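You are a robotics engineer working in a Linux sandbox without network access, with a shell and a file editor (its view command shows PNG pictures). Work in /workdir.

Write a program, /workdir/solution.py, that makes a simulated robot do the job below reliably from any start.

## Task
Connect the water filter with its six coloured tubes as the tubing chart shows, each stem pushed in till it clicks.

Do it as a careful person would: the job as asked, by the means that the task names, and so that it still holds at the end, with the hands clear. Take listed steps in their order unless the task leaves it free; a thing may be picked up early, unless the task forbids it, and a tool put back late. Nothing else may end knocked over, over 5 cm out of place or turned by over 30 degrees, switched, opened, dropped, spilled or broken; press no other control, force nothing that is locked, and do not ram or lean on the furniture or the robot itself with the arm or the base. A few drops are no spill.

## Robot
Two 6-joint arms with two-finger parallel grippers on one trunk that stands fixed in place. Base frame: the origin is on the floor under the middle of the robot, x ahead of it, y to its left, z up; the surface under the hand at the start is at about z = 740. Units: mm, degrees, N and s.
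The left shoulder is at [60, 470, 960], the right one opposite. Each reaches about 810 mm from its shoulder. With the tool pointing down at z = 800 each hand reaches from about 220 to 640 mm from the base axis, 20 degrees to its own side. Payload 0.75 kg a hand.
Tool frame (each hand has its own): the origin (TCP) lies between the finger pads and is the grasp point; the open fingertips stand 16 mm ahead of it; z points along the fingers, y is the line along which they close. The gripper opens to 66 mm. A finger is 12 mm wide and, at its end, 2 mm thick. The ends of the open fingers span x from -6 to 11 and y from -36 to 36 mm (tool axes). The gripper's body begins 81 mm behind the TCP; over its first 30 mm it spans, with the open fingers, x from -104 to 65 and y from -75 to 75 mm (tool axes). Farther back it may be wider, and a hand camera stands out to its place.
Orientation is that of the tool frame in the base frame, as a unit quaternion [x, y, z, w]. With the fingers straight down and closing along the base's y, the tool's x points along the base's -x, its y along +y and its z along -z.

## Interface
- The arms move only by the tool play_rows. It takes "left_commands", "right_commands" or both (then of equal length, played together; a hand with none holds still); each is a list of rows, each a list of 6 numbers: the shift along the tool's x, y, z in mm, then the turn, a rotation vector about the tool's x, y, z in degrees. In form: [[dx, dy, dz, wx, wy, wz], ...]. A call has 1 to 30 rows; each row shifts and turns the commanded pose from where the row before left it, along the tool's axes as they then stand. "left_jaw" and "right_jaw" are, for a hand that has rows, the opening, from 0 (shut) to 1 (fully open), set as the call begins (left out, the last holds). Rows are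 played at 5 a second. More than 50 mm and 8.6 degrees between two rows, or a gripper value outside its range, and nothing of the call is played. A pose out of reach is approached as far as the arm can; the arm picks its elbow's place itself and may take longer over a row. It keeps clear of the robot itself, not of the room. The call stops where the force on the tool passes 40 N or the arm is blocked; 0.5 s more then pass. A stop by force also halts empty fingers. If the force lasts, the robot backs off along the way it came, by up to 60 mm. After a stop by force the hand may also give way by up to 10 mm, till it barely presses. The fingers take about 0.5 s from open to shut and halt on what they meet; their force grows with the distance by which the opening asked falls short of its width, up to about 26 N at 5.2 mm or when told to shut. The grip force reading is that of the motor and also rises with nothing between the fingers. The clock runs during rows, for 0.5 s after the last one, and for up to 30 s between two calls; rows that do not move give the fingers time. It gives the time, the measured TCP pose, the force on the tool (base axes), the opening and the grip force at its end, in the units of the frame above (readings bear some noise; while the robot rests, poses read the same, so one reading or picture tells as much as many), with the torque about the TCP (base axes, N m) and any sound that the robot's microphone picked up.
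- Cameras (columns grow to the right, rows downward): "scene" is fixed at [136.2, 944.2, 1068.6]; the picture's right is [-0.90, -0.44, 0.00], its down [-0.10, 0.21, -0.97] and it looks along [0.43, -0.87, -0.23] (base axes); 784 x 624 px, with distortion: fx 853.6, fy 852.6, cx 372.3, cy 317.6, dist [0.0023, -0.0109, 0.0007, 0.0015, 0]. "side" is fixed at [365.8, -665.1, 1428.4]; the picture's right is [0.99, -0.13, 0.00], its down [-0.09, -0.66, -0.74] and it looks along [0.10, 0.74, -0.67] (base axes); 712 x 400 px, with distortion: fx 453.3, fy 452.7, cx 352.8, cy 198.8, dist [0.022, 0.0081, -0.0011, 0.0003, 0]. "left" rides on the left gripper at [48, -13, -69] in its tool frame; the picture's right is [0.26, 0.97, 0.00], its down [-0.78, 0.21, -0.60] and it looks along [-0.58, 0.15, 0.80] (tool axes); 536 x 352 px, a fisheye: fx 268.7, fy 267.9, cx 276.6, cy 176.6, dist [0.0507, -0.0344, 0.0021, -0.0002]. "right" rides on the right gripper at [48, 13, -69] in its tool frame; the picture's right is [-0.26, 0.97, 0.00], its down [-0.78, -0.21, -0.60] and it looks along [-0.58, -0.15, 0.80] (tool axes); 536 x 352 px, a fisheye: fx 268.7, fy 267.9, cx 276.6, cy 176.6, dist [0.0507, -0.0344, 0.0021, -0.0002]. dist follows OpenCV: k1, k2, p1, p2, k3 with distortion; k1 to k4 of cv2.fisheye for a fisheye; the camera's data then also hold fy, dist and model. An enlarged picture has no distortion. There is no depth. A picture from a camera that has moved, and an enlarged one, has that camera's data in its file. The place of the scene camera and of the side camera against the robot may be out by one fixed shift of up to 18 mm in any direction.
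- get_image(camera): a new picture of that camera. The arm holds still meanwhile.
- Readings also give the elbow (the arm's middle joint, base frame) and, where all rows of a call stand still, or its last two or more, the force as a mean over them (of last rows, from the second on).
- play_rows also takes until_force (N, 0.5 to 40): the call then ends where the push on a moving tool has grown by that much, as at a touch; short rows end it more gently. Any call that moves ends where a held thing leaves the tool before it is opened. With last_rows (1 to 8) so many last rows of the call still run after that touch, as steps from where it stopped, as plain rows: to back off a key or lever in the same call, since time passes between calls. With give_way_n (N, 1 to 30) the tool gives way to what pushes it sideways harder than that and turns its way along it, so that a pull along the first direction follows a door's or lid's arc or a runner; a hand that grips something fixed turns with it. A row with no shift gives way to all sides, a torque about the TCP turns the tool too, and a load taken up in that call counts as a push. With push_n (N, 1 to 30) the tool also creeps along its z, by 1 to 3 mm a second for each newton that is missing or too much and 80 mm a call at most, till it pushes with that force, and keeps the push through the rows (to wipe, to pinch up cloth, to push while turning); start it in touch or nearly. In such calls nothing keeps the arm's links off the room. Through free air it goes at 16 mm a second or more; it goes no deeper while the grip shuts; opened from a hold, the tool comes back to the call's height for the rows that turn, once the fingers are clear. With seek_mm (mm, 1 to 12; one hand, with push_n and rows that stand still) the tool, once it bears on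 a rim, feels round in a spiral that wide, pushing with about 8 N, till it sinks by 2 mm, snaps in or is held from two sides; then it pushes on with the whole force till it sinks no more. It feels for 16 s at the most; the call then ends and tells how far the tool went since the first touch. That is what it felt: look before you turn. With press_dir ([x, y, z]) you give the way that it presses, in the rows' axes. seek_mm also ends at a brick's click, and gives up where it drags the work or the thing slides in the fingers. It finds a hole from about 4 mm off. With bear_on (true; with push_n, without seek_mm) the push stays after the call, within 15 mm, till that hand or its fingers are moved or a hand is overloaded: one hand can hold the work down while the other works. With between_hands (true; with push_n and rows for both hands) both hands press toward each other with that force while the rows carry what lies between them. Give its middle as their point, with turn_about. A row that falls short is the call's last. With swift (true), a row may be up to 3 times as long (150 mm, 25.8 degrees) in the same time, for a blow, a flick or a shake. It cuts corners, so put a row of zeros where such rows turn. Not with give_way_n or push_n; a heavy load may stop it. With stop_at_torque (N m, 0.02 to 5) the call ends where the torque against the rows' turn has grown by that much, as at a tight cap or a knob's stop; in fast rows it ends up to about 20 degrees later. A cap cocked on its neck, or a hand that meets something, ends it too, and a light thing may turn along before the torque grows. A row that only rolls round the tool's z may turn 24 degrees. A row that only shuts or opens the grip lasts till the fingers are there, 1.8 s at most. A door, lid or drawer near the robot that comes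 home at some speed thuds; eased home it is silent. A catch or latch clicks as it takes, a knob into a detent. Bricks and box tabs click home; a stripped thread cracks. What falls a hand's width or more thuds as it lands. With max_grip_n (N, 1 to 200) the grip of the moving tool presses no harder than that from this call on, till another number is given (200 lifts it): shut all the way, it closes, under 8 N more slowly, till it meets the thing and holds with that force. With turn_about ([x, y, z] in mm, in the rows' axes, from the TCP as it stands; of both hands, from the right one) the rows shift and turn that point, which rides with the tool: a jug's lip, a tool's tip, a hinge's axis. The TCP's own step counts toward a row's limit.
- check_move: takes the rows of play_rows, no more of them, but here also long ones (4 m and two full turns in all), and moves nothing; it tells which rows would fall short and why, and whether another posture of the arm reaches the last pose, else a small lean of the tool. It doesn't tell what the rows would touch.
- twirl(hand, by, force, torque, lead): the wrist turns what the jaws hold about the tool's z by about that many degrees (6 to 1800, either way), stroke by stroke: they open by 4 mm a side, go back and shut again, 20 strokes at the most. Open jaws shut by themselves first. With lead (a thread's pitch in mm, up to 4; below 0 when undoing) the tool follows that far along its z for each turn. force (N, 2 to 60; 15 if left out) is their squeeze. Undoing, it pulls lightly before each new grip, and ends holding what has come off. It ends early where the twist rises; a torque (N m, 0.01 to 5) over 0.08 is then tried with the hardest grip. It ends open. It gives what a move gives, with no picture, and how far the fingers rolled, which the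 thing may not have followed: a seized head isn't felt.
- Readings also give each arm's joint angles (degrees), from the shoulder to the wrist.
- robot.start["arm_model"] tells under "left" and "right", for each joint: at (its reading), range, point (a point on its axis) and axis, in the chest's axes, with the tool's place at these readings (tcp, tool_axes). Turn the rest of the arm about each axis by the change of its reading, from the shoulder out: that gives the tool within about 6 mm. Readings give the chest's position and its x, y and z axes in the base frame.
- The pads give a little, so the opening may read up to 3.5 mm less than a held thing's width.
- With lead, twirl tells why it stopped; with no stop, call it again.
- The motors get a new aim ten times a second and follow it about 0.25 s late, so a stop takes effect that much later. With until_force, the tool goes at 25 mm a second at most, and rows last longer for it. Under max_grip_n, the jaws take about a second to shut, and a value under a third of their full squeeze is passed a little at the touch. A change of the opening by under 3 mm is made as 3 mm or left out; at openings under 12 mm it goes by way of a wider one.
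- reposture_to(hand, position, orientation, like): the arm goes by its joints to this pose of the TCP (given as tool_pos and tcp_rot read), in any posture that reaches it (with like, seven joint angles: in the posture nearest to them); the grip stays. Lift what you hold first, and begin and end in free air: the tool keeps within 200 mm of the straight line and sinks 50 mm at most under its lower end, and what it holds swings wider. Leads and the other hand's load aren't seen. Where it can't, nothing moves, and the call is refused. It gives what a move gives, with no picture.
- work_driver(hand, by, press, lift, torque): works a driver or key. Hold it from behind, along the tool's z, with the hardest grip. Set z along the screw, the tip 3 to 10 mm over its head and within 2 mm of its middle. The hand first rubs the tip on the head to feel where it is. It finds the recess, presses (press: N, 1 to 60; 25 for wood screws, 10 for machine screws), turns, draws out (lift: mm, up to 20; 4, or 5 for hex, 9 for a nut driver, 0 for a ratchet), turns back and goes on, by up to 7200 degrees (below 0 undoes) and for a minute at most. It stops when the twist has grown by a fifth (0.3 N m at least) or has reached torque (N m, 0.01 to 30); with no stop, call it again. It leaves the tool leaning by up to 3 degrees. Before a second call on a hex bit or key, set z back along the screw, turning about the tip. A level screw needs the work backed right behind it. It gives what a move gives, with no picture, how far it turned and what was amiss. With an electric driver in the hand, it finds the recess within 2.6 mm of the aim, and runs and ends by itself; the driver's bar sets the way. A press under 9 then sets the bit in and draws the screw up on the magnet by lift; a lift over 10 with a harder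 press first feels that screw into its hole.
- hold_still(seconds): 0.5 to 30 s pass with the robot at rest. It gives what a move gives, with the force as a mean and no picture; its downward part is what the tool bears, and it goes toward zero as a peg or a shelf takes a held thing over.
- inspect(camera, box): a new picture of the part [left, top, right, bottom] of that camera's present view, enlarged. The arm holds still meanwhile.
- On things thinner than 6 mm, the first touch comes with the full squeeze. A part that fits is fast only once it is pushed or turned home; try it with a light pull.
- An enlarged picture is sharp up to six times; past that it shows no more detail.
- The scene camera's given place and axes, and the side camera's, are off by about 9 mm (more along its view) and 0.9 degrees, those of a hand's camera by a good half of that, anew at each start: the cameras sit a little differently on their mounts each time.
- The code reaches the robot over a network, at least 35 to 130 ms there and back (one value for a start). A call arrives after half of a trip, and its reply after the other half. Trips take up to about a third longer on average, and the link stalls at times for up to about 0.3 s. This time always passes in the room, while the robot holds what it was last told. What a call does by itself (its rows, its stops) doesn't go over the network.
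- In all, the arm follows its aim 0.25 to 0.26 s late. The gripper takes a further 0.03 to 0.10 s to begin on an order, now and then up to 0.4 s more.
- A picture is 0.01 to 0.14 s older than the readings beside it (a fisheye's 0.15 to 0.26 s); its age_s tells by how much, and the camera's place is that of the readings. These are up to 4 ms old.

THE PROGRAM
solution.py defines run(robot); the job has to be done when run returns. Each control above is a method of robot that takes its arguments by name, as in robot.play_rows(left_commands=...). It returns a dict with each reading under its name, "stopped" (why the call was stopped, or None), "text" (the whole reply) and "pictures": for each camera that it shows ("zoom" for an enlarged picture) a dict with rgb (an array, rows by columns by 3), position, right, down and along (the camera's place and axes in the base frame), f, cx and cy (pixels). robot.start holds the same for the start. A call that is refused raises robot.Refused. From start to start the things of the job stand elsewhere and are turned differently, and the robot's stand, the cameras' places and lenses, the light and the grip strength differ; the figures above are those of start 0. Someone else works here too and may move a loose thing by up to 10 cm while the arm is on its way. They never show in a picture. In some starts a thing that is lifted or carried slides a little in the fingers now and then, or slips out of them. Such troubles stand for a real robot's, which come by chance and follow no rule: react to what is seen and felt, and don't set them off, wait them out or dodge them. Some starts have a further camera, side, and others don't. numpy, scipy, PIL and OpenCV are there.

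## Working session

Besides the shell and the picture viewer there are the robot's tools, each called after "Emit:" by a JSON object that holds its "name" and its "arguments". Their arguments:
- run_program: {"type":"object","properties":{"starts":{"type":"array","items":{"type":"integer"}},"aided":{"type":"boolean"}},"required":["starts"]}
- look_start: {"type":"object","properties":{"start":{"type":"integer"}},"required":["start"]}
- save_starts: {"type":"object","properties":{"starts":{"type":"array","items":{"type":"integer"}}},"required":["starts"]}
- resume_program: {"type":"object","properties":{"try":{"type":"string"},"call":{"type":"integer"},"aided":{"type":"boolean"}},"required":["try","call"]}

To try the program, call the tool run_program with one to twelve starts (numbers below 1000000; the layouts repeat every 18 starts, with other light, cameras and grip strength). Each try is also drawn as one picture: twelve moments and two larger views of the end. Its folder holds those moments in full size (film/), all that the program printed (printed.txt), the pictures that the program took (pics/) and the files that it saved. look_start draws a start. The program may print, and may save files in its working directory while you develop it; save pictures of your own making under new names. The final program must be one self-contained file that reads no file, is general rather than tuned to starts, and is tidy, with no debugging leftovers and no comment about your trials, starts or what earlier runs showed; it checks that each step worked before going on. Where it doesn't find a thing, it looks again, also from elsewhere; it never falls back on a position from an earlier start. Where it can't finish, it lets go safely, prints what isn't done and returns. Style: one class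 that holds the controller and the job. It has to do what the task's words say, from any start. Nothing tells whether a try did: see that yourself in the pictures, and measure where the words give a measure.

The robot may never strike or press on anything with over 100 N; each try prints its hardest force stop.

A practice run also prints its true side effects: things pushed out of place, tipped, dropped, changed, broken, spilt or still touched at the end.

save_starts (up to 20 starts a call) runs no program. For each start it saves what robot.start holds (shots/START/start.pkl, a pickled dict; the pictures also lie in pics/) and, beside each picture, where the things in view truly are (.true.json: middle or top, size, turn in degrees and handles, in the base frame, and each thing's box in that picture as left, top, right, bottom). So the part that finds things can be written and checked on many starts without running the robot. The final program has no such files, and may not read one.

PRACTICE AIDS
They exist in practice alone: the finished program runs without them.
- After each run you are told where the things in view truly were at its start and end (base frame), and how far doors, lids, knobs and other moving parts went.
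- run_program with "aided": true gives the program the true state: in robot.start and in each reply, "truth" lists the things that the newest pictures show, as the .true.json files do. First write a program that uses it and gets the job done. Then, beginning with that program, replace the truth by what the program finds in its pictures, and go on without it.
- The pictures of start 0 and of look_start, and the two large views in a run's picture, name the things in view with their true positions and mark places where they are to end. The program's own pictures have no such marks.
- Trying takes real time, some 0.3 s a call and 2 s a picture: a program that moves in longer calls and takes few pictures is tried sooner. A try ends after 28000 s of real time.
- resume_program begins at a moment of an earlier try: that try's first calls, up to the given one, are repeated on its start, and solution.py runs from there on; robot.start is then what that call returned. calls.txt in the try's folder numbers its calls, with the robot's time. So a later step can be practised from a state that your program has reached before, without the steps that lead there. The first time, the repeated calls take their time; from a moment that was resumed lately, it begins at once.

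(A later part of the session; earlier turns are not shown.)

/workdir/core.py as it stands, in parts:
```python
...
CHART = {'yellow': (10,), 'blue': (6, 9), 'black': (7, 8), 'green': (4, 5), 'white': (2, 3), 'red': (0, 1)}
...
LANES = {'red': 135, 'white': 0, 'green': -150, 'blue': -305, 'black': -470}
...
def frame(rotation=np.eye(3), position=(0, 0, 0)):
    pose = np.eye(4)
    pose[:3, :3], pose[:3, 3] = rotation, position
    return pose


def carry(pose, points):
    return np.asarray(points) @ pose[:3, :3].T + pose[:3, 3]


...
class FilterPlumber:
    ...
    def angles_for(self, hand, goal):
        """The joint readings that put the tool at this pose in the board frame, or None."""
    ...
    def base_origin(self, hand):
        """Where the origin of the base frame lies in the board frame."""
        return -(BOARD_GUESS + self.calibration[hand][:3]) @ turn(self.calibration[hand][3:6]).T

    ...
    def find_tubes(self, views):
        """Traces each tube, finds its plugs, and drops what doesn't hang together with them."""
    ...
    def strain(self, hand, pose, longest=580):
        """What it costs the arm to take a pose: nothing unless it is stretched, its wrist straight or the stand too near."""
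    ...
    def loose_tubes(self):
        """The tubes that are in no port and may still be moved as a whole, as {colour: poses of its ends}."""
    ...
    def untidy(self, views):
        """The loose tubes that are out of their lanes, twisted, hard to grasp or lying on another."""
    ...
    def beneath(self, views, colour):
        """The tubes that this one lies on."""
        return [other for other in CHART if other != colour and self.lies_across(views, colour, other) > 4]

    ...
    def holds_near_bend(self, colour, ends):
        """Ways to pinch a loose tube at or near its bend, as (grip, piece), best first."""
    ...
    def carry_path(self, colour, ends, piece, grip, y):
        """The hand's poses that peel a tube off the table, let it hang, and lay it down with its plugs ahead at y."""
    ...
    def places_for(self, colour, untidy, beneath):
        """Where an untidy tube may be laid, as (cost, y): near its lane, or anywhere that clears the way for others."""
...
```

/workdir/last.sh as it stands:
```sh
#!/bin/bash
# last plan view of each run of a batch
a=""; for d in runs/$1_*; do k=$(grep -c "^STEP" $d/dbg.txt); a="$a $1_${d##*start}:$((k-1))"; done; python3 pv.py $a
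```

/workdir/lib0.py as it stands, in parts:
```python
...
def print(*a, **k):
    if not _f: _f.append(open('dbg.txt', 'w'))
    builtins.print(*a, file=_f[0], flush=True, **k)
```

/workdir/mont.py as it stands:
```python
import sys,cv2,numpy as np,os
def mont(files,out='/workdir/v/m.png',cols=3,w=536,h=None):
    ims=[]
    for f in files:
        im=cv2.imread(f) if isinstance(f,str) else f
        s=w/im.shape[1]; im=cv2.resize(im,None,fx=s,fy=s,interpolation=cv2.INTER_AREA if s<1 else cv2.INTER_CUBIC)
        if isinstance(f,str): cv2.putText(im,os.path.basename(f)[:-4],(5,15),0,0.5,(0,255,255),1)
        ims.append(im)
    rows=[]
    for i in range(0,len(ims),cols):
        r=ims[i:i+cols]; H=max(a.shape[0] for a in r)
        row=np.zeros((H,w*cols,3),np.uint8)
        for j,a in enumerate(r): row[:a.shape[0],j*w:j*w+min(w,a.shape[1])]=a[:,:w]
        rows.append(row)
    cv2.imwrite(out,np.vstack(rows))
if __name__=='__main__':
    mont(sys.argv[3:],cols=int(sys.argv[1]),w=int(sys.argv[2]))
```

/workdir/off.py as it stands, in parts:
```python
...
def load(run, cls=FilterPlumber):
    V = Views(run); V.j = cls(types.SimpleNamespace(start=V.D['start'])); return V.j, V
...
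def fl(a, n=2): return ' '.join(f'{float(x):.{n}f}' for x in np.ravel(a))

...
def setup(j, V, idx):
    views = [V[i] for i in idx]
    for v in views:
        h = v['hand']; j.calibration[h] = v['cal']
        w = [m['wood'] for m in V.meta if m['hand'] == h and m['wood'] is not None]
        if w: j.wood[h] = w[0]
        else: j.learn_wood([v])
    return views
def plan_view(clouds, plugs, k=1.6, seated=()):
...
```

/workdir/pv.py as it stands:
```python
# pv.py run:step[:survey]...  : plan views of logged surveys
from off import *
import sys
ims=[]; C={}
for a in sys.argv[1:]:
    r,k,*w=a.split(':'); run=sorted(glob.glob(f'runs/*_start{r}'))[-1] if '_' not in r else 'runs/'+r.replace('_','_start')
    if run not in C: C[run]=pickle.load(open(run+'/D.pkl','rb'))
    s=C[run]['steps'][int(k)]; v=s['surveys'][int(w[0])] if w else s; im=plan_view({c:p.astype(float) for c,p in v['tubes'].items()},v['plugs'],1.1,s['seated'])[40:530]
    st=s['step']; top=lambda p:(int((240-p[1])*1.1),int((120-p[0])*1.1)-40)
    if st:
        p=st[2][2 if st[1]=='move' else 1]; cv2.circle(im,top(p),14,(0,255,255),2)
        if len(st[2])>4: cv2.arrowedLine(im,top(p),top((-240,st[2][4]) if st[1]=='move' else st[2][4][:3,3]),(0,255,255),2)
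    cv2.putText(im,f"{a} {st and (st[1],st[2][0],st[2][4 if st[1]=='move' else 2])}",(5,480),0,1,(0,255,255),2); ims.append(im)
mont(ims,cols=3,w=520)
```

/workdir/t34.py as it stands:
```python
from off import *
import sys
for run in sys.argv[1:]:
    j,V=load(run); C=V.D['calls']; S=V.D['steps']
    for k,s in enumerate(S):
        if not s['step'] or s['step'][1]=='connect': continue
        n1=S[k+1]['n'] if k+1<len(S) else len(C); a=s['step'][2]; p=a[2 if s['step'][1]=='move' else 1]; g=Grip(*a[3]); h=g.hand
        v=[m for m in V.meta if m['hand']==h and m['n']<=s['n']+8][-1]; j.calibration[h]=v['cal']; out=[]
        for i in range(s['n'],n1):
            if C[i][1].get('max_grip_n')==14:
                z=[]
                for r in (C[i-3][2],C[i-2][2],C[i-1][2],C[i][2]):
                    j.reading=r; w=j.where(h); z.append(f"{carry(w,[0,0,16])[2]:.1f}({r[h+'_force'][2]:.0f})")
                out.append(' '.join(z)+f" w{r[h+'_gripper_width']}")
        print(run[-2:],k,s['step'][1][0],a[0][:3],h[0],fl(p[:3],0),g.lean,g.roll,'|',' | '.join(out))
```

```bash
cd /workdir; python3 sum.py runs/033_*; python3 t34.py runs/033_*; ./last.sh 033
```

```text
033_start36 0:mred135S 1:mred135S 2:mred135 3:mwhi-45 4:mblu-465S 5:mgre-45 6:mgre-45(w9.6)S 7:mgre-45 8:mgre-390 9:mwhi-45 10:mwhi-45 11:mblu-60
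033_start37 0:mred135 1:mblu-465 2:mgre-150 3:mgre-150 4:mgre-150 5:mblu-345 6:yel10(nofit)
033_start38 0:mblu-300 1:mred150 2:mgre-195 3:yel10(nofit)
033_start39 0:mred135 1:mwhi0 2:mgre-120 3:mgre-135 4:mblu-345 5:mred150 6:mgre-150 7:yel10(nofit)
033_start40 0:mred135 1:mgre-120 2:mblu-300(w0.0)S 3:mblu-300(w0.0)S 4:mblu-300 5:mblu-300 6:yel10(nofit)
033_start41 0:mbla-465 1:mblu-240 2:mblu-240 3:mblu-240S 4:mblu-240 5:mblu-240 6:yel10(nofit)
033_start51 0:mred150 1:mgre-135 2:mblu-315 3:mgre-150 4:mblu-300 5:yel10(nofit)
033_start53 0:mred150 1:mgre-135 2:mblu-300 3:mgre-150(w0.0) 4:mred150 5:mgre-150 6:mred150 7:yel10(nofit)
36 0 m red l -263 -56 3 5 0 | 10.1(5) 2.4(6) 0.7(20) 0.9(6) w5.9
36 1 m red l -235 130 3 5 0 | 8.6(6) 3.4(6) 1.0(19) 0.9(12) w5.9
36 2 m red l -236 146 3 5 0 | 9.0(3) 3.5(6) 1.2(15) 0.9(19) w5.3
36 3 m whi l -216 -63 3 5 -15 | 12.6(5) 5.0(4) 2.7(18) 2.1(16) w5.6
36 4 m blu l -273 -140 3 30 0 | 10.7(4) 4.0(4) 3.0(20) 3.1(0) w5.3
36 5 m gre l -191 -303 3 18 -15 | 13.9(4) 7.7(5) 4.3(10) 4.0(6) w5.3
36 6 m gre l -255 -43 3 30 0 | 9.7(4) 3.9(6) 2.9(24) 3.2(-1) w9.6
36 7 m gre l -263 -47 3 5 -15 | 12.3(5) 5.6(5) 2.9(16) 2.1(10) w5.0
36 8 m gre l -273 3 34 5 -15 | 38.1(6) 32.3(5) 27.6(7) 27.3(4) w4.0
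36 9 m whi l -219 -87 3 5 -15 | 12.5(5) 5.7(5) 3.1(16) 2.3(11) w5.6
36 10 m whi l -230 -12 3 5 0 | 9.9(6) 1.7(6) 0.7(19) 0.9(21) w5.3
36 11 m blu l -276 -142 3 5 -15 | 14.8(5) 6.3(4) 3.1(16) 2.6(10) w5.6
37 0 m red l -202 -100 3 5 0 | 8.6(5) 2.4(5) 0.3(14) 0.3(14) w5.2
37 1 m blu r -243 -338 3 5 -15 | 12.8(5) 9.5(4) 2.6(7) 1.8(6) w5.1
37 2 m gre l -236 -314 3 18 0 | 9.6(5) 4.3(5) 2.0(12) 1.9(10) w5.7
37 3 m gre l -238 -145 3 5 0 | 9.8(5) 3.3(5) 0.8(7) 0.6(10) w5.3
37 4 m gre l -243 -153 3 5 0 | 11.0(6) 2.7(5) 0.7(10) 0.6(16) w5.3
37 5 m blu l -248 -453 13 5 15 | 17.4(3) 11.6(5) 7.5(5) 6.1(2) w5.1
38 0 m blu r -261 -360 3 18 0 | 10.2(4) 4.1(4) 3.6(8) 3.6(8) w5.1
38 1 m red l -220 -206 3 5 -15 | 14.1(4) 5.1(4) 3.0(10) 2.4(6) w5.7
38 2 m gre r -259 -506 3 30 0 | 10.4(5) 4.6(7) 2.8(13) 2.8(13) w5.4
39 0 m red l -221 -39 13 5 0 | 18.5(5) 11.1(5) 7.0(6) 5.9(3) w4.8
39 1 m whi l -292 -78 3 5 0 | 8.3(6) 2.2(4) 1.5(25) 1.3(29) w4.9
39 2 m gre l -242 -350 3 18 0 | 10.9(5) 5.2(4) 2.7(8) 2.5(8) w5.4
39 3 m gre l -242 -124 3 5 0 | 9.3(5) 3.3(5) 1.6(13) 1.2(18) w5.3
39 4 m blu l -297 -272 7 30 0 | 12.2(5) 4.7(5) 3.8(9) 3.7(9) w5.3
39 5 m red l -233 154 3 5 0 | 10.2(5) 2.7(5) 0.6(16) 0.4(18) w4.9
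39 6 m gre l -248 -128 3 5 0 | 9.7(5) 2.4(5) 1.2(17) 1.4(20) w5.3
40 0 m red l -212 -49 3 18 0 | 11.0(5) 3.6(4) 3.1(23) 3.0(26) w6.0
40 1 m gre l -209 -303 3 30 -15 | 12.7(6) 7.6(6) 6.3(11) 5.7(8) w5.3
40 2 m blu l -321 -230 7 30 -15 | 12.9(5) 11.7(3) 10.6(4) 10.5(7) w0.2 | 16.1(4) 10.2(5) 9.7(5) 10.1(9) w0.0
40 3 m blu l -317 -218 10 30 -15 | 14.6(4) 8.6(4) 9.1(4) 10.1(8) w0.0 | 16.8(4) 8.9(4) 8.5(4) 10.3(8) w0.0
40 4 m blu l -317 -208 4 30 -15 | 13.0(4) 8.2(10) 6.7(17) 6.2(17) w5.3
40 5 m blu l -253 -329 3 5 0 | 10.1(3) 3.5(4) 1.9(10) 2.1(8) w5.1
41 0 m bla r -319 -423 4 30 15 | 13.9(4) 7.3(8) 5.9(9) 5.8(7) w5.3
41 1 m blu l -260 -335 4 18 0 | 11.5(5) 4.0(5) 1.5(9) 1.3(7) w5.3
41 2 m blu l -266 -234 3 30 0 | 10.7(4) 4.6(6) 3.0(12) 2.7(11) w5.0
41 3 m blu l -272 -244 3 30 0 | 10.0(6) 3.4(5) 2.9(15) 3.0(-0) w5.2
41 4 m blu l -273 -244 3 18 0 | 8.8(5) 3.3(6) 1.6(16) 1.4(16) w5.4
41 5 m blu l -272 -234 3 30 0 | 9.9(5) 3.3(5) 2.7(12) 2.8(10) w5.2
51 0 m red l -200 -192 3 18 0 | 10.0(5) 3.7(6) 2.6(11) 2.4(11) w6.0
51 1 m gre l -295 -317 3 5 0 | 9.6(4) 3.1(4) 1.3(7) 1.3(5) w5.3
51 2 m blu r -358 -262 3 30 15 | 13.1(4) 7.9(9) 1.4(5) 2.0(4) w5.4
51 3 m gre l -240 -145 3 5 15 | 12.6(5) 6.4(6) 3.6(14) 3.3(8) w5.4
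51 4 m blu r -262 -307 3 5 -15 | 13.1(4) 6.7(5) 4.1(9) 3.3(6) w5.4
53 0 m red l -344 -155 3 18 0 | 11.2(5) 3.8(5) 1.0(14) 0.9(13) w5.4
53 1 m gre l -251 -434 7 30 15 | 14.4(4) 8.3(6) 3.8(5) 4.4(4) w5.0
53 2 m blu l -304 -235 3 30 0 | 10.5(5) 4.4(6) 0.7(8) 0.6(7) w5.2
53 3 m gre l -242 -135 10 18 0 | 13.4(6) 7.7(6) 4.7(6) 5.2(8) w0.0 | 13.3(5) 8.6(5) 2.7(7) 2.1(4) w0.0
53 4 m red l -243 155 3 5 0 | 9.0(5) 1.6(5) -0.6(10) -0.8(13) w5.4
53 5 m gre l -262 -133 4 18 0 | 9.6(7) 2.9(6) -0.1(7) -0.1(6) w5.5
53 6 m red l -237 132 3 5 0 | 7.9(5) 2.5(5) -0.8(11) -0.8(13) w5.5
```

View /workdir/v/m.png

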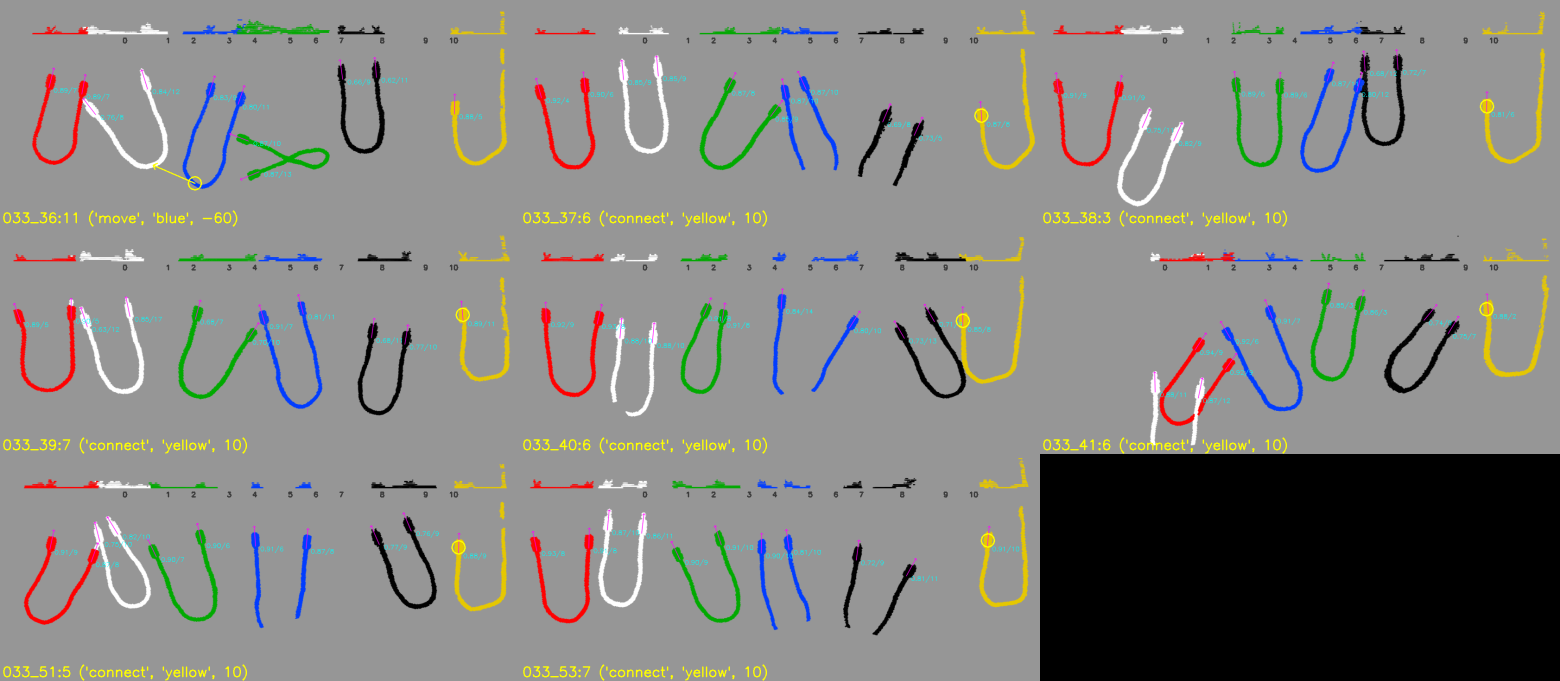

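```bash
cd /workdir; cat t30.py; cat t32.py; cat t29.py; cat off.py; python3 sum.py runs/030_*
```

```text
from off import *
import sys
j,V=load(glob.glob('runs/02[78]_start'+sys.argv[1])[0]); views=setup(j,V,V.D['steps'][1]['views']); j.find_tubes(views)
print(j.base_origin('left'), {c:j.beneath(views,c) for c in CHART})
cv2.imwrite('v/m.png',cv2.resize(plan_view(j.tubes,j.plugs),None,fx=.5,fy=.5))
c=sys.argv[2]; ends=j.loose_tubes()[c]; print(ends)
H=j.holds_near_bend(c,ends); print(len(H))
for g,p in H[:8]:
    path=j.carry_path(c,ends,p,g,LANES[c]); print(fl(g[0],0),g[1:4],p,[round(j.strain(g.hand,q)) if j.strain(g.hand,q)<1e9 else -1 for q in path], ''.join(str(int(j.angles_for(g.hand,q) is not None)) for q in path))
# t32.py run:step[:survey]... : perceive again with the present code
from off import *
import sys
ims=[]
for a in sys.argv[1:]:
    r,k,*w=a.split(':'); run=sorted(glob.glob(f'runs/*_start{r}'))[-1] if '_' not in r else 'runs/'+r.replace('_','_start')
    j,V=load(run); s=V.D['steps'][int(k)]; j.seated=set(s['seated']); j.setbacks=Counter(s.get('setbacks',{})); v=s['surveys'][int(w[0])] if w else s
    views=setup(j,V,v['views']); j.find_tubes(views); im=plan_view(j.tubes,j.plugs,1.1,j.seated)[40:530]
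    print(a,[len(j.plugs[c]) for c in CHART],list(j.untidy(views)))
    cv2.putText(im,a,(5,480),0,1,(0,255,255),2); ims.append(im)
mont(ims,cols=3,w=520)
# simulate the sorting on logged back-row surveys
from off import *
import sys
def perceive(j,views):
    for colour, ports in CHART.items():
        j.tubes[colour] = j.trace_tube(views, colour); j.plugs[colour] = j.find_plugs(views, colour)
        anchors = [plug[:3] for _, plug in j.plugs[colour][:len(ports)]] + [PORTS[port] - [35, 0, 0] for port in j.seated.intersection(ports)]
        if anchors: j.tubes[colour] = j.attached(j.tubes[colour], anchors)
if __name__=='__main__':
  for r in sys.argv[1:]:
    j,V=load(glob.glob(f'runs/02[78]_start{r}')[0]); views=setup(j,V,V.D['steps'][1]['views']); j.find_tubes(views)
    B={c:j.beneath(views,c) for c in CHART}; j.beneath=lambda v,c:B[c]; out=[]; t=time.time()
    for k in range(10):
        st=j.choose_move(views)
        if not st: break
        c,ends,piece,g,y=st[1]; out.append(f'{c}>{y}({g.hand[0]}{g.lean},{g.roll} c{g.cost:.0f})'); j.setbacks['move',c]+=1; B[c]=[]
        for o in B: B[o]=[x for x in B[o] if x!=c]
        L=185 if c=='blue' else 155; a=np.linspace(0,np.pi,40); x=np.arange(-80-L+34,-68,1.5)
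        U=np.vstack([np.c_[x,0*x+34],np.c_[x,0*x-34],np.c_[-80-L+34-34*np.sin(a),34*np.cos(a)]]); U=np.vstack([U+d for d in ((0,0),(2,2),(-2,-2),(2,-2))])
        j.tubes[c]=np.c_[U+[0,y],0*U[:,0]+5]; j.plugs[c]=[(1,np.array([-80,y+s*34,7.5,0,0.])) for s in (1,-1)]
    print(r,f'{time.time()-t:.0f}s',' '.join(out),'LEFT',list(j.untidy(views)),flush=True)
import pickle, glob, os, time, numpy as np, cv2, types
from core import *
from mont import mont
np.set_printoptions(precision=2, suppress=True, linewidth=220)
class Views:
    def __init__(s, run):
        s.D = pickle.load(open(run + '/D.pkl', 'rb')); s.files = [f for f in sorted(glob.glob(run + '/pics/*zoom*.png'), key=lambda f: int(os.path.basename(f).split('_')[0])) if not os.path.basename(f).startswith('000')]
        s.meta = s.D['views']
    def __len__(s): return len(s.meta)
    def __getitem__(s, i):
        v = dict(s.meta[i]); v['rgb'] = cv2.imread(s.files[i])[..., ::-1].copy(); v['log'] = np.log(v['rgb'].astype(np.float32) + 8); v['light'] = v['log'].mean(2); v['i'] = i; v.setdefault('shade', 0.0 if v['tag'] == 'station' else .45)
        s.j.mount[v['hand']] = v['mount']; v['open'] = s.j.beside_fingers(v)
        return v
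    def where(s, **k): return [i for i, m in enumerate(s.meta) if all(m.get(a) == b for a, b in k.items())]
def load(run, cls=FilterPlumber):
    V = Views(run); V.j = cls(types.SimpleNamespace(start=V.D['start'])); return V.j, V
def dots(im, uv, c=(0, 255, 0), r=1):
    for p in np.reshape(uv, (-1, 2)):
        if np.isfinite(p).all() and abs(p).max() < 5000: cv2.circle(im, (int(round(p[0] * 8)), int(round(p[1] * 8))), int(r * 8), c, -1, cv2.LINE_AA, 3)
    return im
def bgr(v): return v['rgb'][..., ::-1].copy()
def fl(a, n=2): return ' '.join(f'{float(x):.{n}f}' for x in np.ravel(a))

PEN = dict(red=(0, 0, 255), green=(0, 170, 0), blue=(255, 60, 0), yellow=(0, 200, 230), black=(0, 0, 0), white=(255, 255, 255))
def setup(j, V, idx):
    views = [V[i] for i in idx]
    for v in views:
        h = v['hand']; j.calibration[h] = v['cal']
        w = [m['wood'] for m in V.meta if m['hand'] == h and m['wood'] is not None]
        if w: j.wood[h] = w[0]
        else: j.learn_wood([v])
    return views
def plan_view(clouds, plugs, k=1.6, seated=()):
    im = np.full((int(530 * k), int(1020 * k), 3), 150, np.uint8)
    top = lambda p: np.stack([(240 - p[..., 1]) * k, (10 - p[..., 0]) * k + 110 * k], -1); side = lambda p: np.stack([(240 - p[..., 1]) * k, (105 - p[..., 2]) * k], -1)
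    for i, p in enumerate(PORTS): cv2.putText(im, str(i), tuple(top(p).astype(int).tolist()), 0, .5, (0, 255, 0) if i in seated else (60, 60, 60), 2)
    for c, P in clouds.items(): dots(im, top(P), PEN[c], 1); dots(im, side(P), PEN[c], .6)
    for c, L in plugs.items():
        for f, p in L:
            a, b = top(p[:3] - 12 * heading(*p[3:])).astype(int).tolist(), top(p[:3] + 28 * heading(*p[3:])).astype(int).tolist()
            cv2.arrowedLine(im, a, b, (255, 0, 255), 1, cv2.LINE_AA); cv2.putText(im, f'{f:.2f}/{p[2]:.0f}', (a[0] + 10, a[1] + 10), 0, .45, (255, 255, 0), 1)
    return im
030_start36 0:mred155S 1:mred155(w-)S 2:mred155 3:mgre-55 4:mblu-310(w0.0) 5:mblu-310(w0.0) 6:mblu-310(w0.0) 7:mblu-310(w0.0) 8:mblu-310 9:mgre-145S 10:YEL10 11:BLA8x2 12:bla7x3(push)S 13:BLA7 14:BLU9 15:sblu6 16:BLU6x2 17:GRE5 18:GRE4 19:WHI3 20:WHI2 21:RED1S 22:RED0 23:-
030_start37 0:mred155 1:mblu-460 2:mgre-145 3:mblu-310 4:mgre-145 5:mblu-310 6:mblu-310 7:mgre-145(w9.6) 8:YEL10 9:BLA8 10:bla7(nofit) 11:BLA7 12:BLU9S 13:sblu6 14:blu6(push)T 15:BLU6x2 16:GRE5 17:WHI3x3S 18:sgre4 19:sgre4U 20:sgre4 21:WHI2 22:sgre4 23:GRE4 24:RED1x2 25:red0(held)S 26:RED0 27:-
030_start38 0:mred155 1:mblu-310 2:mgre-145 3:mred155 4:mgre-145 5:mblu-310 6:mred155 7:YEL10x2S 8:BLA8 9:BLA7 10:BLU9 11:BLU6 12:GRE5x2 13:GRE4 14:WHI3x3S 15:WHI2 16:-
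030_start39 0:mred155 1:mwhi5 2:mgre-115 3:mblu-310 4:mblu-310 5:mgre-145 6:mwhi5(w13.3) 7:mred155 8:YEL10 9:BLA8 10:bla7(push)S 11:BLA7 12:BLU9 13:BLU6S 14:GRE5x2S 15:GRE4S 16:swhi3S 17:swhi3S 18:swhi3S 19:mwhi5 20:WHI3 21:WHI2 22:RED1 23:RED0S 24:-
030_start40 0:mred155 1:mgre-115 2:mblu-310(w0.0)S 3:mblu-310(w0.0) 4:mgre-115 5:mblu-310(w0.2) 6:mgre-115 7:mblu-310(w0.0) 8:mgre-115 9:mblu-310(w0.0) 10:mgre-115 11:mwhi5 12:YEL10 13:BLA8 14:BLA7 15:blu9(push)S 16:BLU9 17:blu6(held) 18:BLU6 19:GRE5x2 20:GRE4S 21:WHI3 22:WHI2 23:RED1 24:RED0 25:-
030_start41 0:mbla-475(w0.0) 1:mbla-475(w0.0) 2:mbla-475(w0.0) 3:mwhi65(w0.0) 4:mbla-475(w0.0) 5:mwhi65(w0.0) 6:mbla-475(w0.0) 7:mblu-520 8:mgre-205 9:mblu-310 10:mwhi65(w0.0) 11:mwhi65(w0.0) 12:mwhi65(w0.0) 13:YEL10 14:BLA8 15:BLA7x2 16:BLU9 17:sblu6 18:GRE5S 19:sblu6 20:BLA8!REOPEN 21:BLU6 22:GRE4 23:WHI3 24:WHI2 25:mred155 26:RED1 27:RED0 28:-
030_start42 0:mred155 1:mgre-145 2:mblu-310 3:mgre-145 4:mgre-145 5:mgre-145 6:YEL10 7:BLA8 8:BLA7 9:sblu9 10:BLU9S 11:sblu6 12:BLU6 13:GRE5S 14:GRE4 15:WHI3 16:whi2x8(push) 17:WHI2 18:RED1 19:RED0 20:-
030_start44 0:mred155 1:mred155 2:mred155T 3:mblu-235 4:mblu-235 5:mgre-100 6:mblu-310 7:mgre-130 8:mblu-310(w0.0) 9:mblu-295 10:YEL10 11:BLA8 12:BLA7 13:BLU9 14:sblu6 15:BLU6x2 16:GRE5S 17:GRE4x3 18:WHI3x2 19:WHI2 20:-
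```

```bash
cd /workdir; cat > t35.py <<'E'
# t35.py run:step colour : holds for a tube in a logged step
from off import *
import sys
r,k=sys.argv[1].split(':'); run=sorted(glob.glob(f'runs/*_start{r}'))[-1] if '_' not in r else 'runs/'+r.replace('_','_start')
j,V=load(run); s=V.D['steps'][int(k)]; j.seated=set(s['seated']); j.setbacks=Counter(s.get('setbacks',{}))
views=setup(j,V,s['views']); j.find_tubes(views)
print(j.base_origin('left'), {c:j.beneath(views,c) for c in CHART}); U=j.untidy(views); print(list(U))
cv2.imwrite('v/m.png',cv2.resize(plan_view(j.tubes,j.plugs),None,fx=.5,fy=.5))
c=sys.argv[2]; ends=j.loose_tubes()[c]; print(ends)
P=j.places_for(c,U,j.beneath(views,c)); print(P[:10])
H=j.holds_near_bend(c,ends); print(len(H))
for g,p in H[:8]:
    path=j.carry_path(c,ends,p,g,P[0][1] if P else LANES[c]); print(fl(g[0],0),g[1:4],p,[round(j.strain(g.hand,q)) if j.strain(g.hand,q)<1e9 else -1 for q in path], ''.join(str(int(j.angles_for(g.hand,q) is not None)) for q in path))
E
python3 t35.py 41:1 white; python3 - <<'E'
import glob
from mont import mont
import cv2
f=sorted(glob.glob('/workdir/runs/033_start41/pics/000_*.png')); print(f)
mont([cv2.imread(x) for x in f if 'scene' in x or 'side' in x]+[cv2.imread('/workdir/v/m.png')],cols=3,w=600)
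E
```

```text
[-581.41 -419.65 -742.64] {'yellow': [], 'blue': ['green'], 'black': [], 'green': [], 'white': ['red'], 'red': []}
['red', 'white', 'green', 'blue']
[[-228.05   14.81   10.8     0.01   -0.06]
 [-239.86  -73.09   11.01   -0.19   -0.09]]
[(np.float64(166.5), -465), (np.float64(168.0), -480), (np.float64(169.5), -495), (np.float64(171.0), -510), (np.float64(172.5), -525), (np.float64(178.6696079793494), -450)]
95
2 ('left', -18, 0) [-334.91   20.21    3.      0.06    0.  ] [0, 0, 0, 0, 0, -1, -1, -1, 5, 0, 0, 0] 111110011111
4 ('left', -18, -15) [-334.91   20.21    3.      0.06    0.  ] [0, 0, 0, 0, 0, -1, -1, 6, 0, 0, 0, 0] 111110011111
4 ('left', -18, 15) [-334.91   20.21    3.      0.06    0.  ] [0, 0, 0, 0, 0, -1, -1, -1, -1, 3, 1, 1] 111110001111
4 ('left', -18, 0) [-336.33  -59.94    4.     -0.21    0.  ] [0, 0, 0, 0, 0, -1, -1, -1, -1, -1, -1, -1] 111110000000
5 ('left', -18, -27) [-334.91   20.21    3.      0.06    0.  ] [0, 0, 0, 0, 0, -1, 5, 3, 0, 0, 0, 0] 111110111100
5 ('left', -18, 27) [-334.91   20.21    3.      0.06    0.  ] [0, 0, 0, 0, 0, -1, -1, -1, -1, -1, 4, 4] 111110001111
6 ('left', -18, -15) [-336.33  -59.94    4.     -0.21    0.  ] [0, 0, 0, 0, 0, -1, -1, -1, -1, -1, -1, -1] 111110000000
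6 ('left', -18, 15) [-336.33  -59.94    4.     -0.21    0.  ] [0, 0, 0, 0, 0, -1, -1, -1, -1, -1, -1, -1] 111110000000
['/workdir/runs/033_start41/pics/000_left.png', '/workdir/runs/033_start41/pics/000_right.png', '/workdir/runs/033_start41/pics/000_scene.png', '/workdir/runs/033_start41/pics/000_side.png']
```

View /workdir/v/m.png

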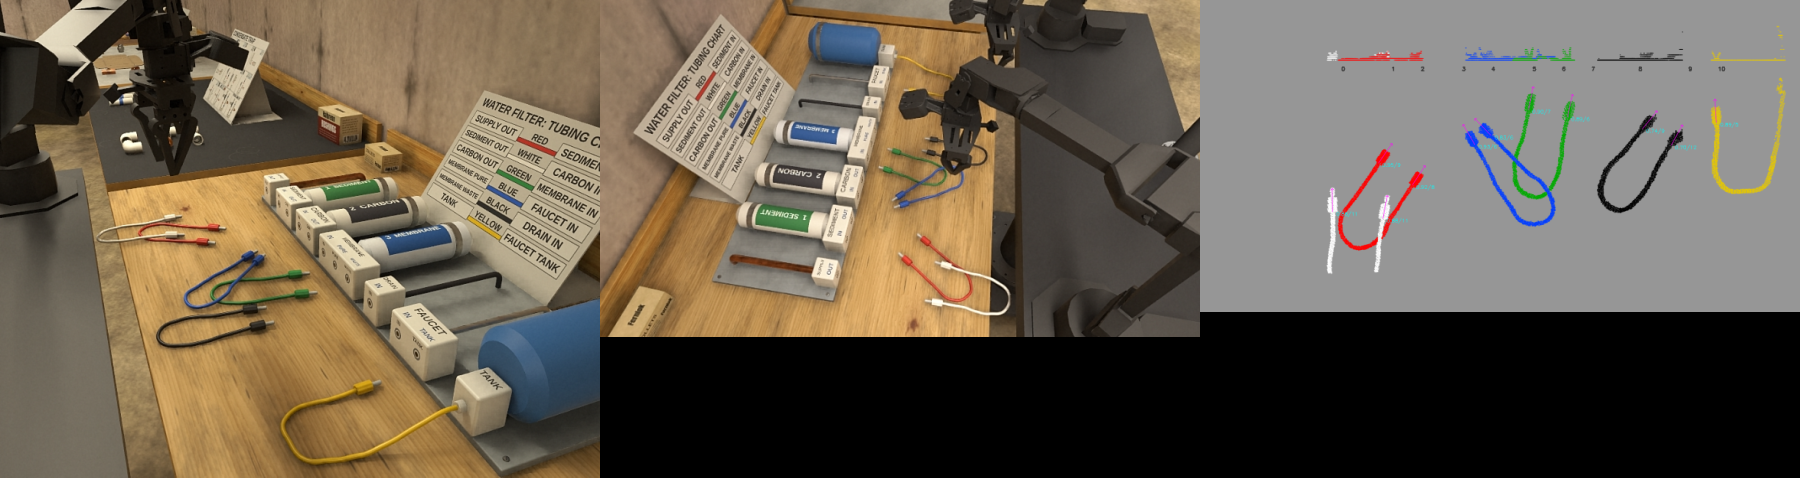

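```bash
cd /workdir; cat > t36.py <<'E'
from off import *
rows=[]
for run in sorted(glob.glob('runs/03[0-3]_*')+glob.glob('runs/02[78]_*')):
    try: D=pickle.load(open(run+'/D.pkl','rb'))
    except Exception: continue
    for name,k,r in D['calls']:
        if name!='play_rows': continue
        h='left' if 'left_commands' in k else 'right'
        P=frame(Rotation.from_quat(r[h+'_tcp_rot']).as_matrix(), r[h+'_tool_pos'])
        hit="robot's body" in r['text']
        if P[2,3]<800 and P[0,3]<330: rows.append((run[5:],h,hit,P))
import collections
def feats(P):
    out=[]
    for b in (0,60,120,160,200): out.append(carry(P,[0,0,-b])[[0,2]])
    return np.ravel(out)
seen=set()
for run,h,hit,P in rows:
    key=(run,hit,round(P[0,3]/8),round(P[1,3]/20))
    if key in seen: continue
    f=feats(P)
    if hit or f[4]<275:
        seen.add(key); c=carry(P,[[x,y,z] for x in (-104,65) for y in(-75,75) for z in (-81,-111)]); i=c[:,0].argmin()
        print(run,h[0],int(hit),f'y{P[1,3]:.0f}',fl(f,0),'| corner',fl(c[i,[0,2]],0))
E
python3 t36.py | sort -k3,3 -k9,9n | awk '{print}' | head -70
```

```text
030_start41 l 0 y434 228 793 227 851 226 909 225 948 224 987 | corner 147 915
030_start41 l 0 y434 232 779 230 837 228 895 227 934 226 972 | corner 150 899
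030_start41 l 0 y427 231 799 231 857 231 915 231 953 231 992 | corner 149 891
030_start36 l 0 y262 235 783 235 843 235 903 236 943 236 983 | corner 157 872
030_start36 l 0 y260 236 776 236 835 237 895 237 935 237 975 | corner 158 864
030_start41 r 0 y18 252 768 246 825 239 881 235 919 231 957 | corner 144 857
030_start41 r 0 y7 248 777 244 834 240 891 237 929 234 967 | corner 147 866
030_start41 r 0 y10 250 770 245 826 241 883 238 921 235 959 | corner 148 858
030_start41 r 0 y9 253 777 247 834 242 891 238 929 234 968 | corner 146 867
030_start40 l 0 y151 210 773 228 823 246 873 259 906 271 939 | corner 159 910
030_start44 l 0 y28 257 775 251 832 246 889 242 927 238 965 | corner 160 858
030_start44 l 0 y35 256 800 251 857 246 914 242 952 238 989 | corner 160 883
030_start42 l 0 y166 244 762 246 821 247 881 249 921 250 960 | corner 169 837
030_start42 l 0 y168 243 784 245 843 247 903 248 942 249 982 | corner 168 859
030_start44 l 0 y95 252 766 250 825 248 885 247 925 246 965 | corner 166 870
030_start44 l 0 y95 252 766 250 826 248 886 247 926 246 965 | corner 166 871
030_start40 l 0 y173 212 781 231 832 250 882 263 916 276 950 | corner 161 918
030_start44 l 0 y78 260 774 255 834 250 893 247 933 244 973 | corner 152 876
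030_start44 l 0 y-33 227 755 239 813 251 871 259 910 267 949 | corner 156 845
030_start38 r 0 y-81 254 773 253 833 252 893 252 933 251 973 | corner 156 887
030_start44 l 0 y74 261 767 257 826 252 886 249 926 246 966 | corner 154 869
033_start53 l 0 y218 228 763 240 819 252 875 260 913 269 950 | corner 137 880
030_start36 l 0 y368 251 764 252 822 253 879 254 917 255 955 | corner 177 874
030_start38 r 0 y-26 262 756 258 816 253 876 251 916 248 956 | corner 162 859
030_start40 l 0 y147 212 767 233 817 254 866 268 900 282 933 | corner 157 904
030_start44 l 0 y-30 229 766 242 824 254 882 262 921 270 960 | corner 158 856
030_start36 l 0 y370 253 774 254 832 255 889 255 927 256 965 | corner 178 884
032_start42 l 0 y179 248 780 251 837 255 893 257 931 259 969 | corner 174 893
033_start40 l 0 y142 212 767 233 817 255 867 269 900 283 933 | corner 156 905
030_start44 l 0 y-26 231 773 244 831 256 889 264 928 272 967 | corner 160 864
032_start42 l 0 y169 251 763 254 820 256 876 258 914 260 952 | corner 175 875
030_start40 l 0 y146 216 770 236 819 257 869 271 902 285 935 | corner 160 907
030_start37 l 0 y49 293 782 275 839 258 896 246 934 234 972 | corner 181 859
033_start53 l 0 y222 233 782 245 838 258 895 266 932 274 969 | corner 143 899
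030_start40 l 0 y171 217 780 238 830 259 880 272 914 286 947 | corner 165 917
033_start36 l 0 y30 289 763 274 821 259 879 249 918 239 956 | corner 182 857
033_start36 l 0 y365 258 800 258 859 259 919 259 959 259 999 | corner 176 889
033_start40 l 0 y41 263 776 261 835 259 895 257 935 256 975 | corner 165 885
033_start51 r 0 y-37 288 799 273 857 259 915 249 954 239 992 | corner 173 883
030_start40 l 0 y148 220 779 241 829 261 879 275 912 289 945 | corner 165 917
030_start40 l 0 y157 217 778 239 827 261 877 275 910 290 943 | corner 165 916
033_start36 l 0 y33 290 796 275 854 261 912 251 951 241 989 | corner 183 891
033_start40 l 0 y145 218 780 240 830 261 879 275 912 290 946 | corner 162 918
033_start40 l 0 y153 216 778 238 827 261 877 275 910 290 944 | corner 162 916
030_start39 l 0 y50 293 779 277 836 262 894 252 933 241 971 | corner 186 861
033_start37 l 0 y15 296 799 279 856 262 913 251 951 240 989 | corner 188 894
030_start36 l 0 y374 260 766 261 826 263 886 265 926 266 966 | corner 145 855
030_start37 r 0 y-87 299 759 281 816 263 873 251 911 239 949 | corner 173 836
030_start40 l 0 y152 221 782 242 832 263 882 277 915 290 948 | corner 166 920
030_start44 l 0 y-24 239 800 251 858 263 916 271 955 279 994 | corner 167 890
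030_start38 r 0 y-39 255 755 259 813 264 870 267 909 271 947 | corner 156 860
030_start40 l 0 y164 228 800 246 849 264 899 276 932 287 965 | corner 176 937
033_start51 r 0 y-30 292 759 278 817 264 875 254 914 245 952 | corner 192 858
030_start37 r 0 y-86 302 761 284 818 265 875 253 913 241 951 | corner 175 838
030_start37 r 0 y103 327 771 296 821 265 870 244 904 223 937 | corner 185 834
033_start40 l 0 y156 221 780 243 830 265 879 280 912 294 945 | corner 163 917
033_start36 l 0 y-43 267 760 267 813 266 865 266 899 266 934 | corner 188 826
033_start36 l 0 y379 270 765 268 817 266 868 265 903 264 938 | corner 188 828
033_start36 l 0 y422 252 783 259 841 266 898 270 937 275 975 | corner 164 876
033_start38 r 0 y-31 267 756 267 814 266 872 266 910 266 949 | corner 182 888
033_start40 l 0 y64 264 761 265 820 266 880 266 919 267 959 | corner 186 834
033_start51 r 0 y-34 297 777 281 835 266 893 256 932 246 971 | corner 181 861
030_start36 l 0 y374 263 799 265 859 267 919 269 959 270 999 | corner 149 888
030_start38 l 0 y232 309 768 288 823 267 878 253 914 238 951 | corner 184 830
030_start39 l 0 y50 298 762 283 820 267 877 256 916 246 954 | corner 191 843
032_start39 l 0 y78 273 778 270 837 267 897 265 937 263 977 | corner 168 883
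033_start36 l 0 y426 253 793 260 851 267 909 271 947 276 986 | corner 165 887
033_start38 r 0 y-33 268 797 268 855 267 913 267 952 267 990 | corner 183 929
030_start41 r 0 y-96 299 762 284 820 269 878 260 917 250 955 | corner 191 844
033_start36 l 0 y389 268 775 268 827 269 879 270 914 270 949 | corner 193 814
```

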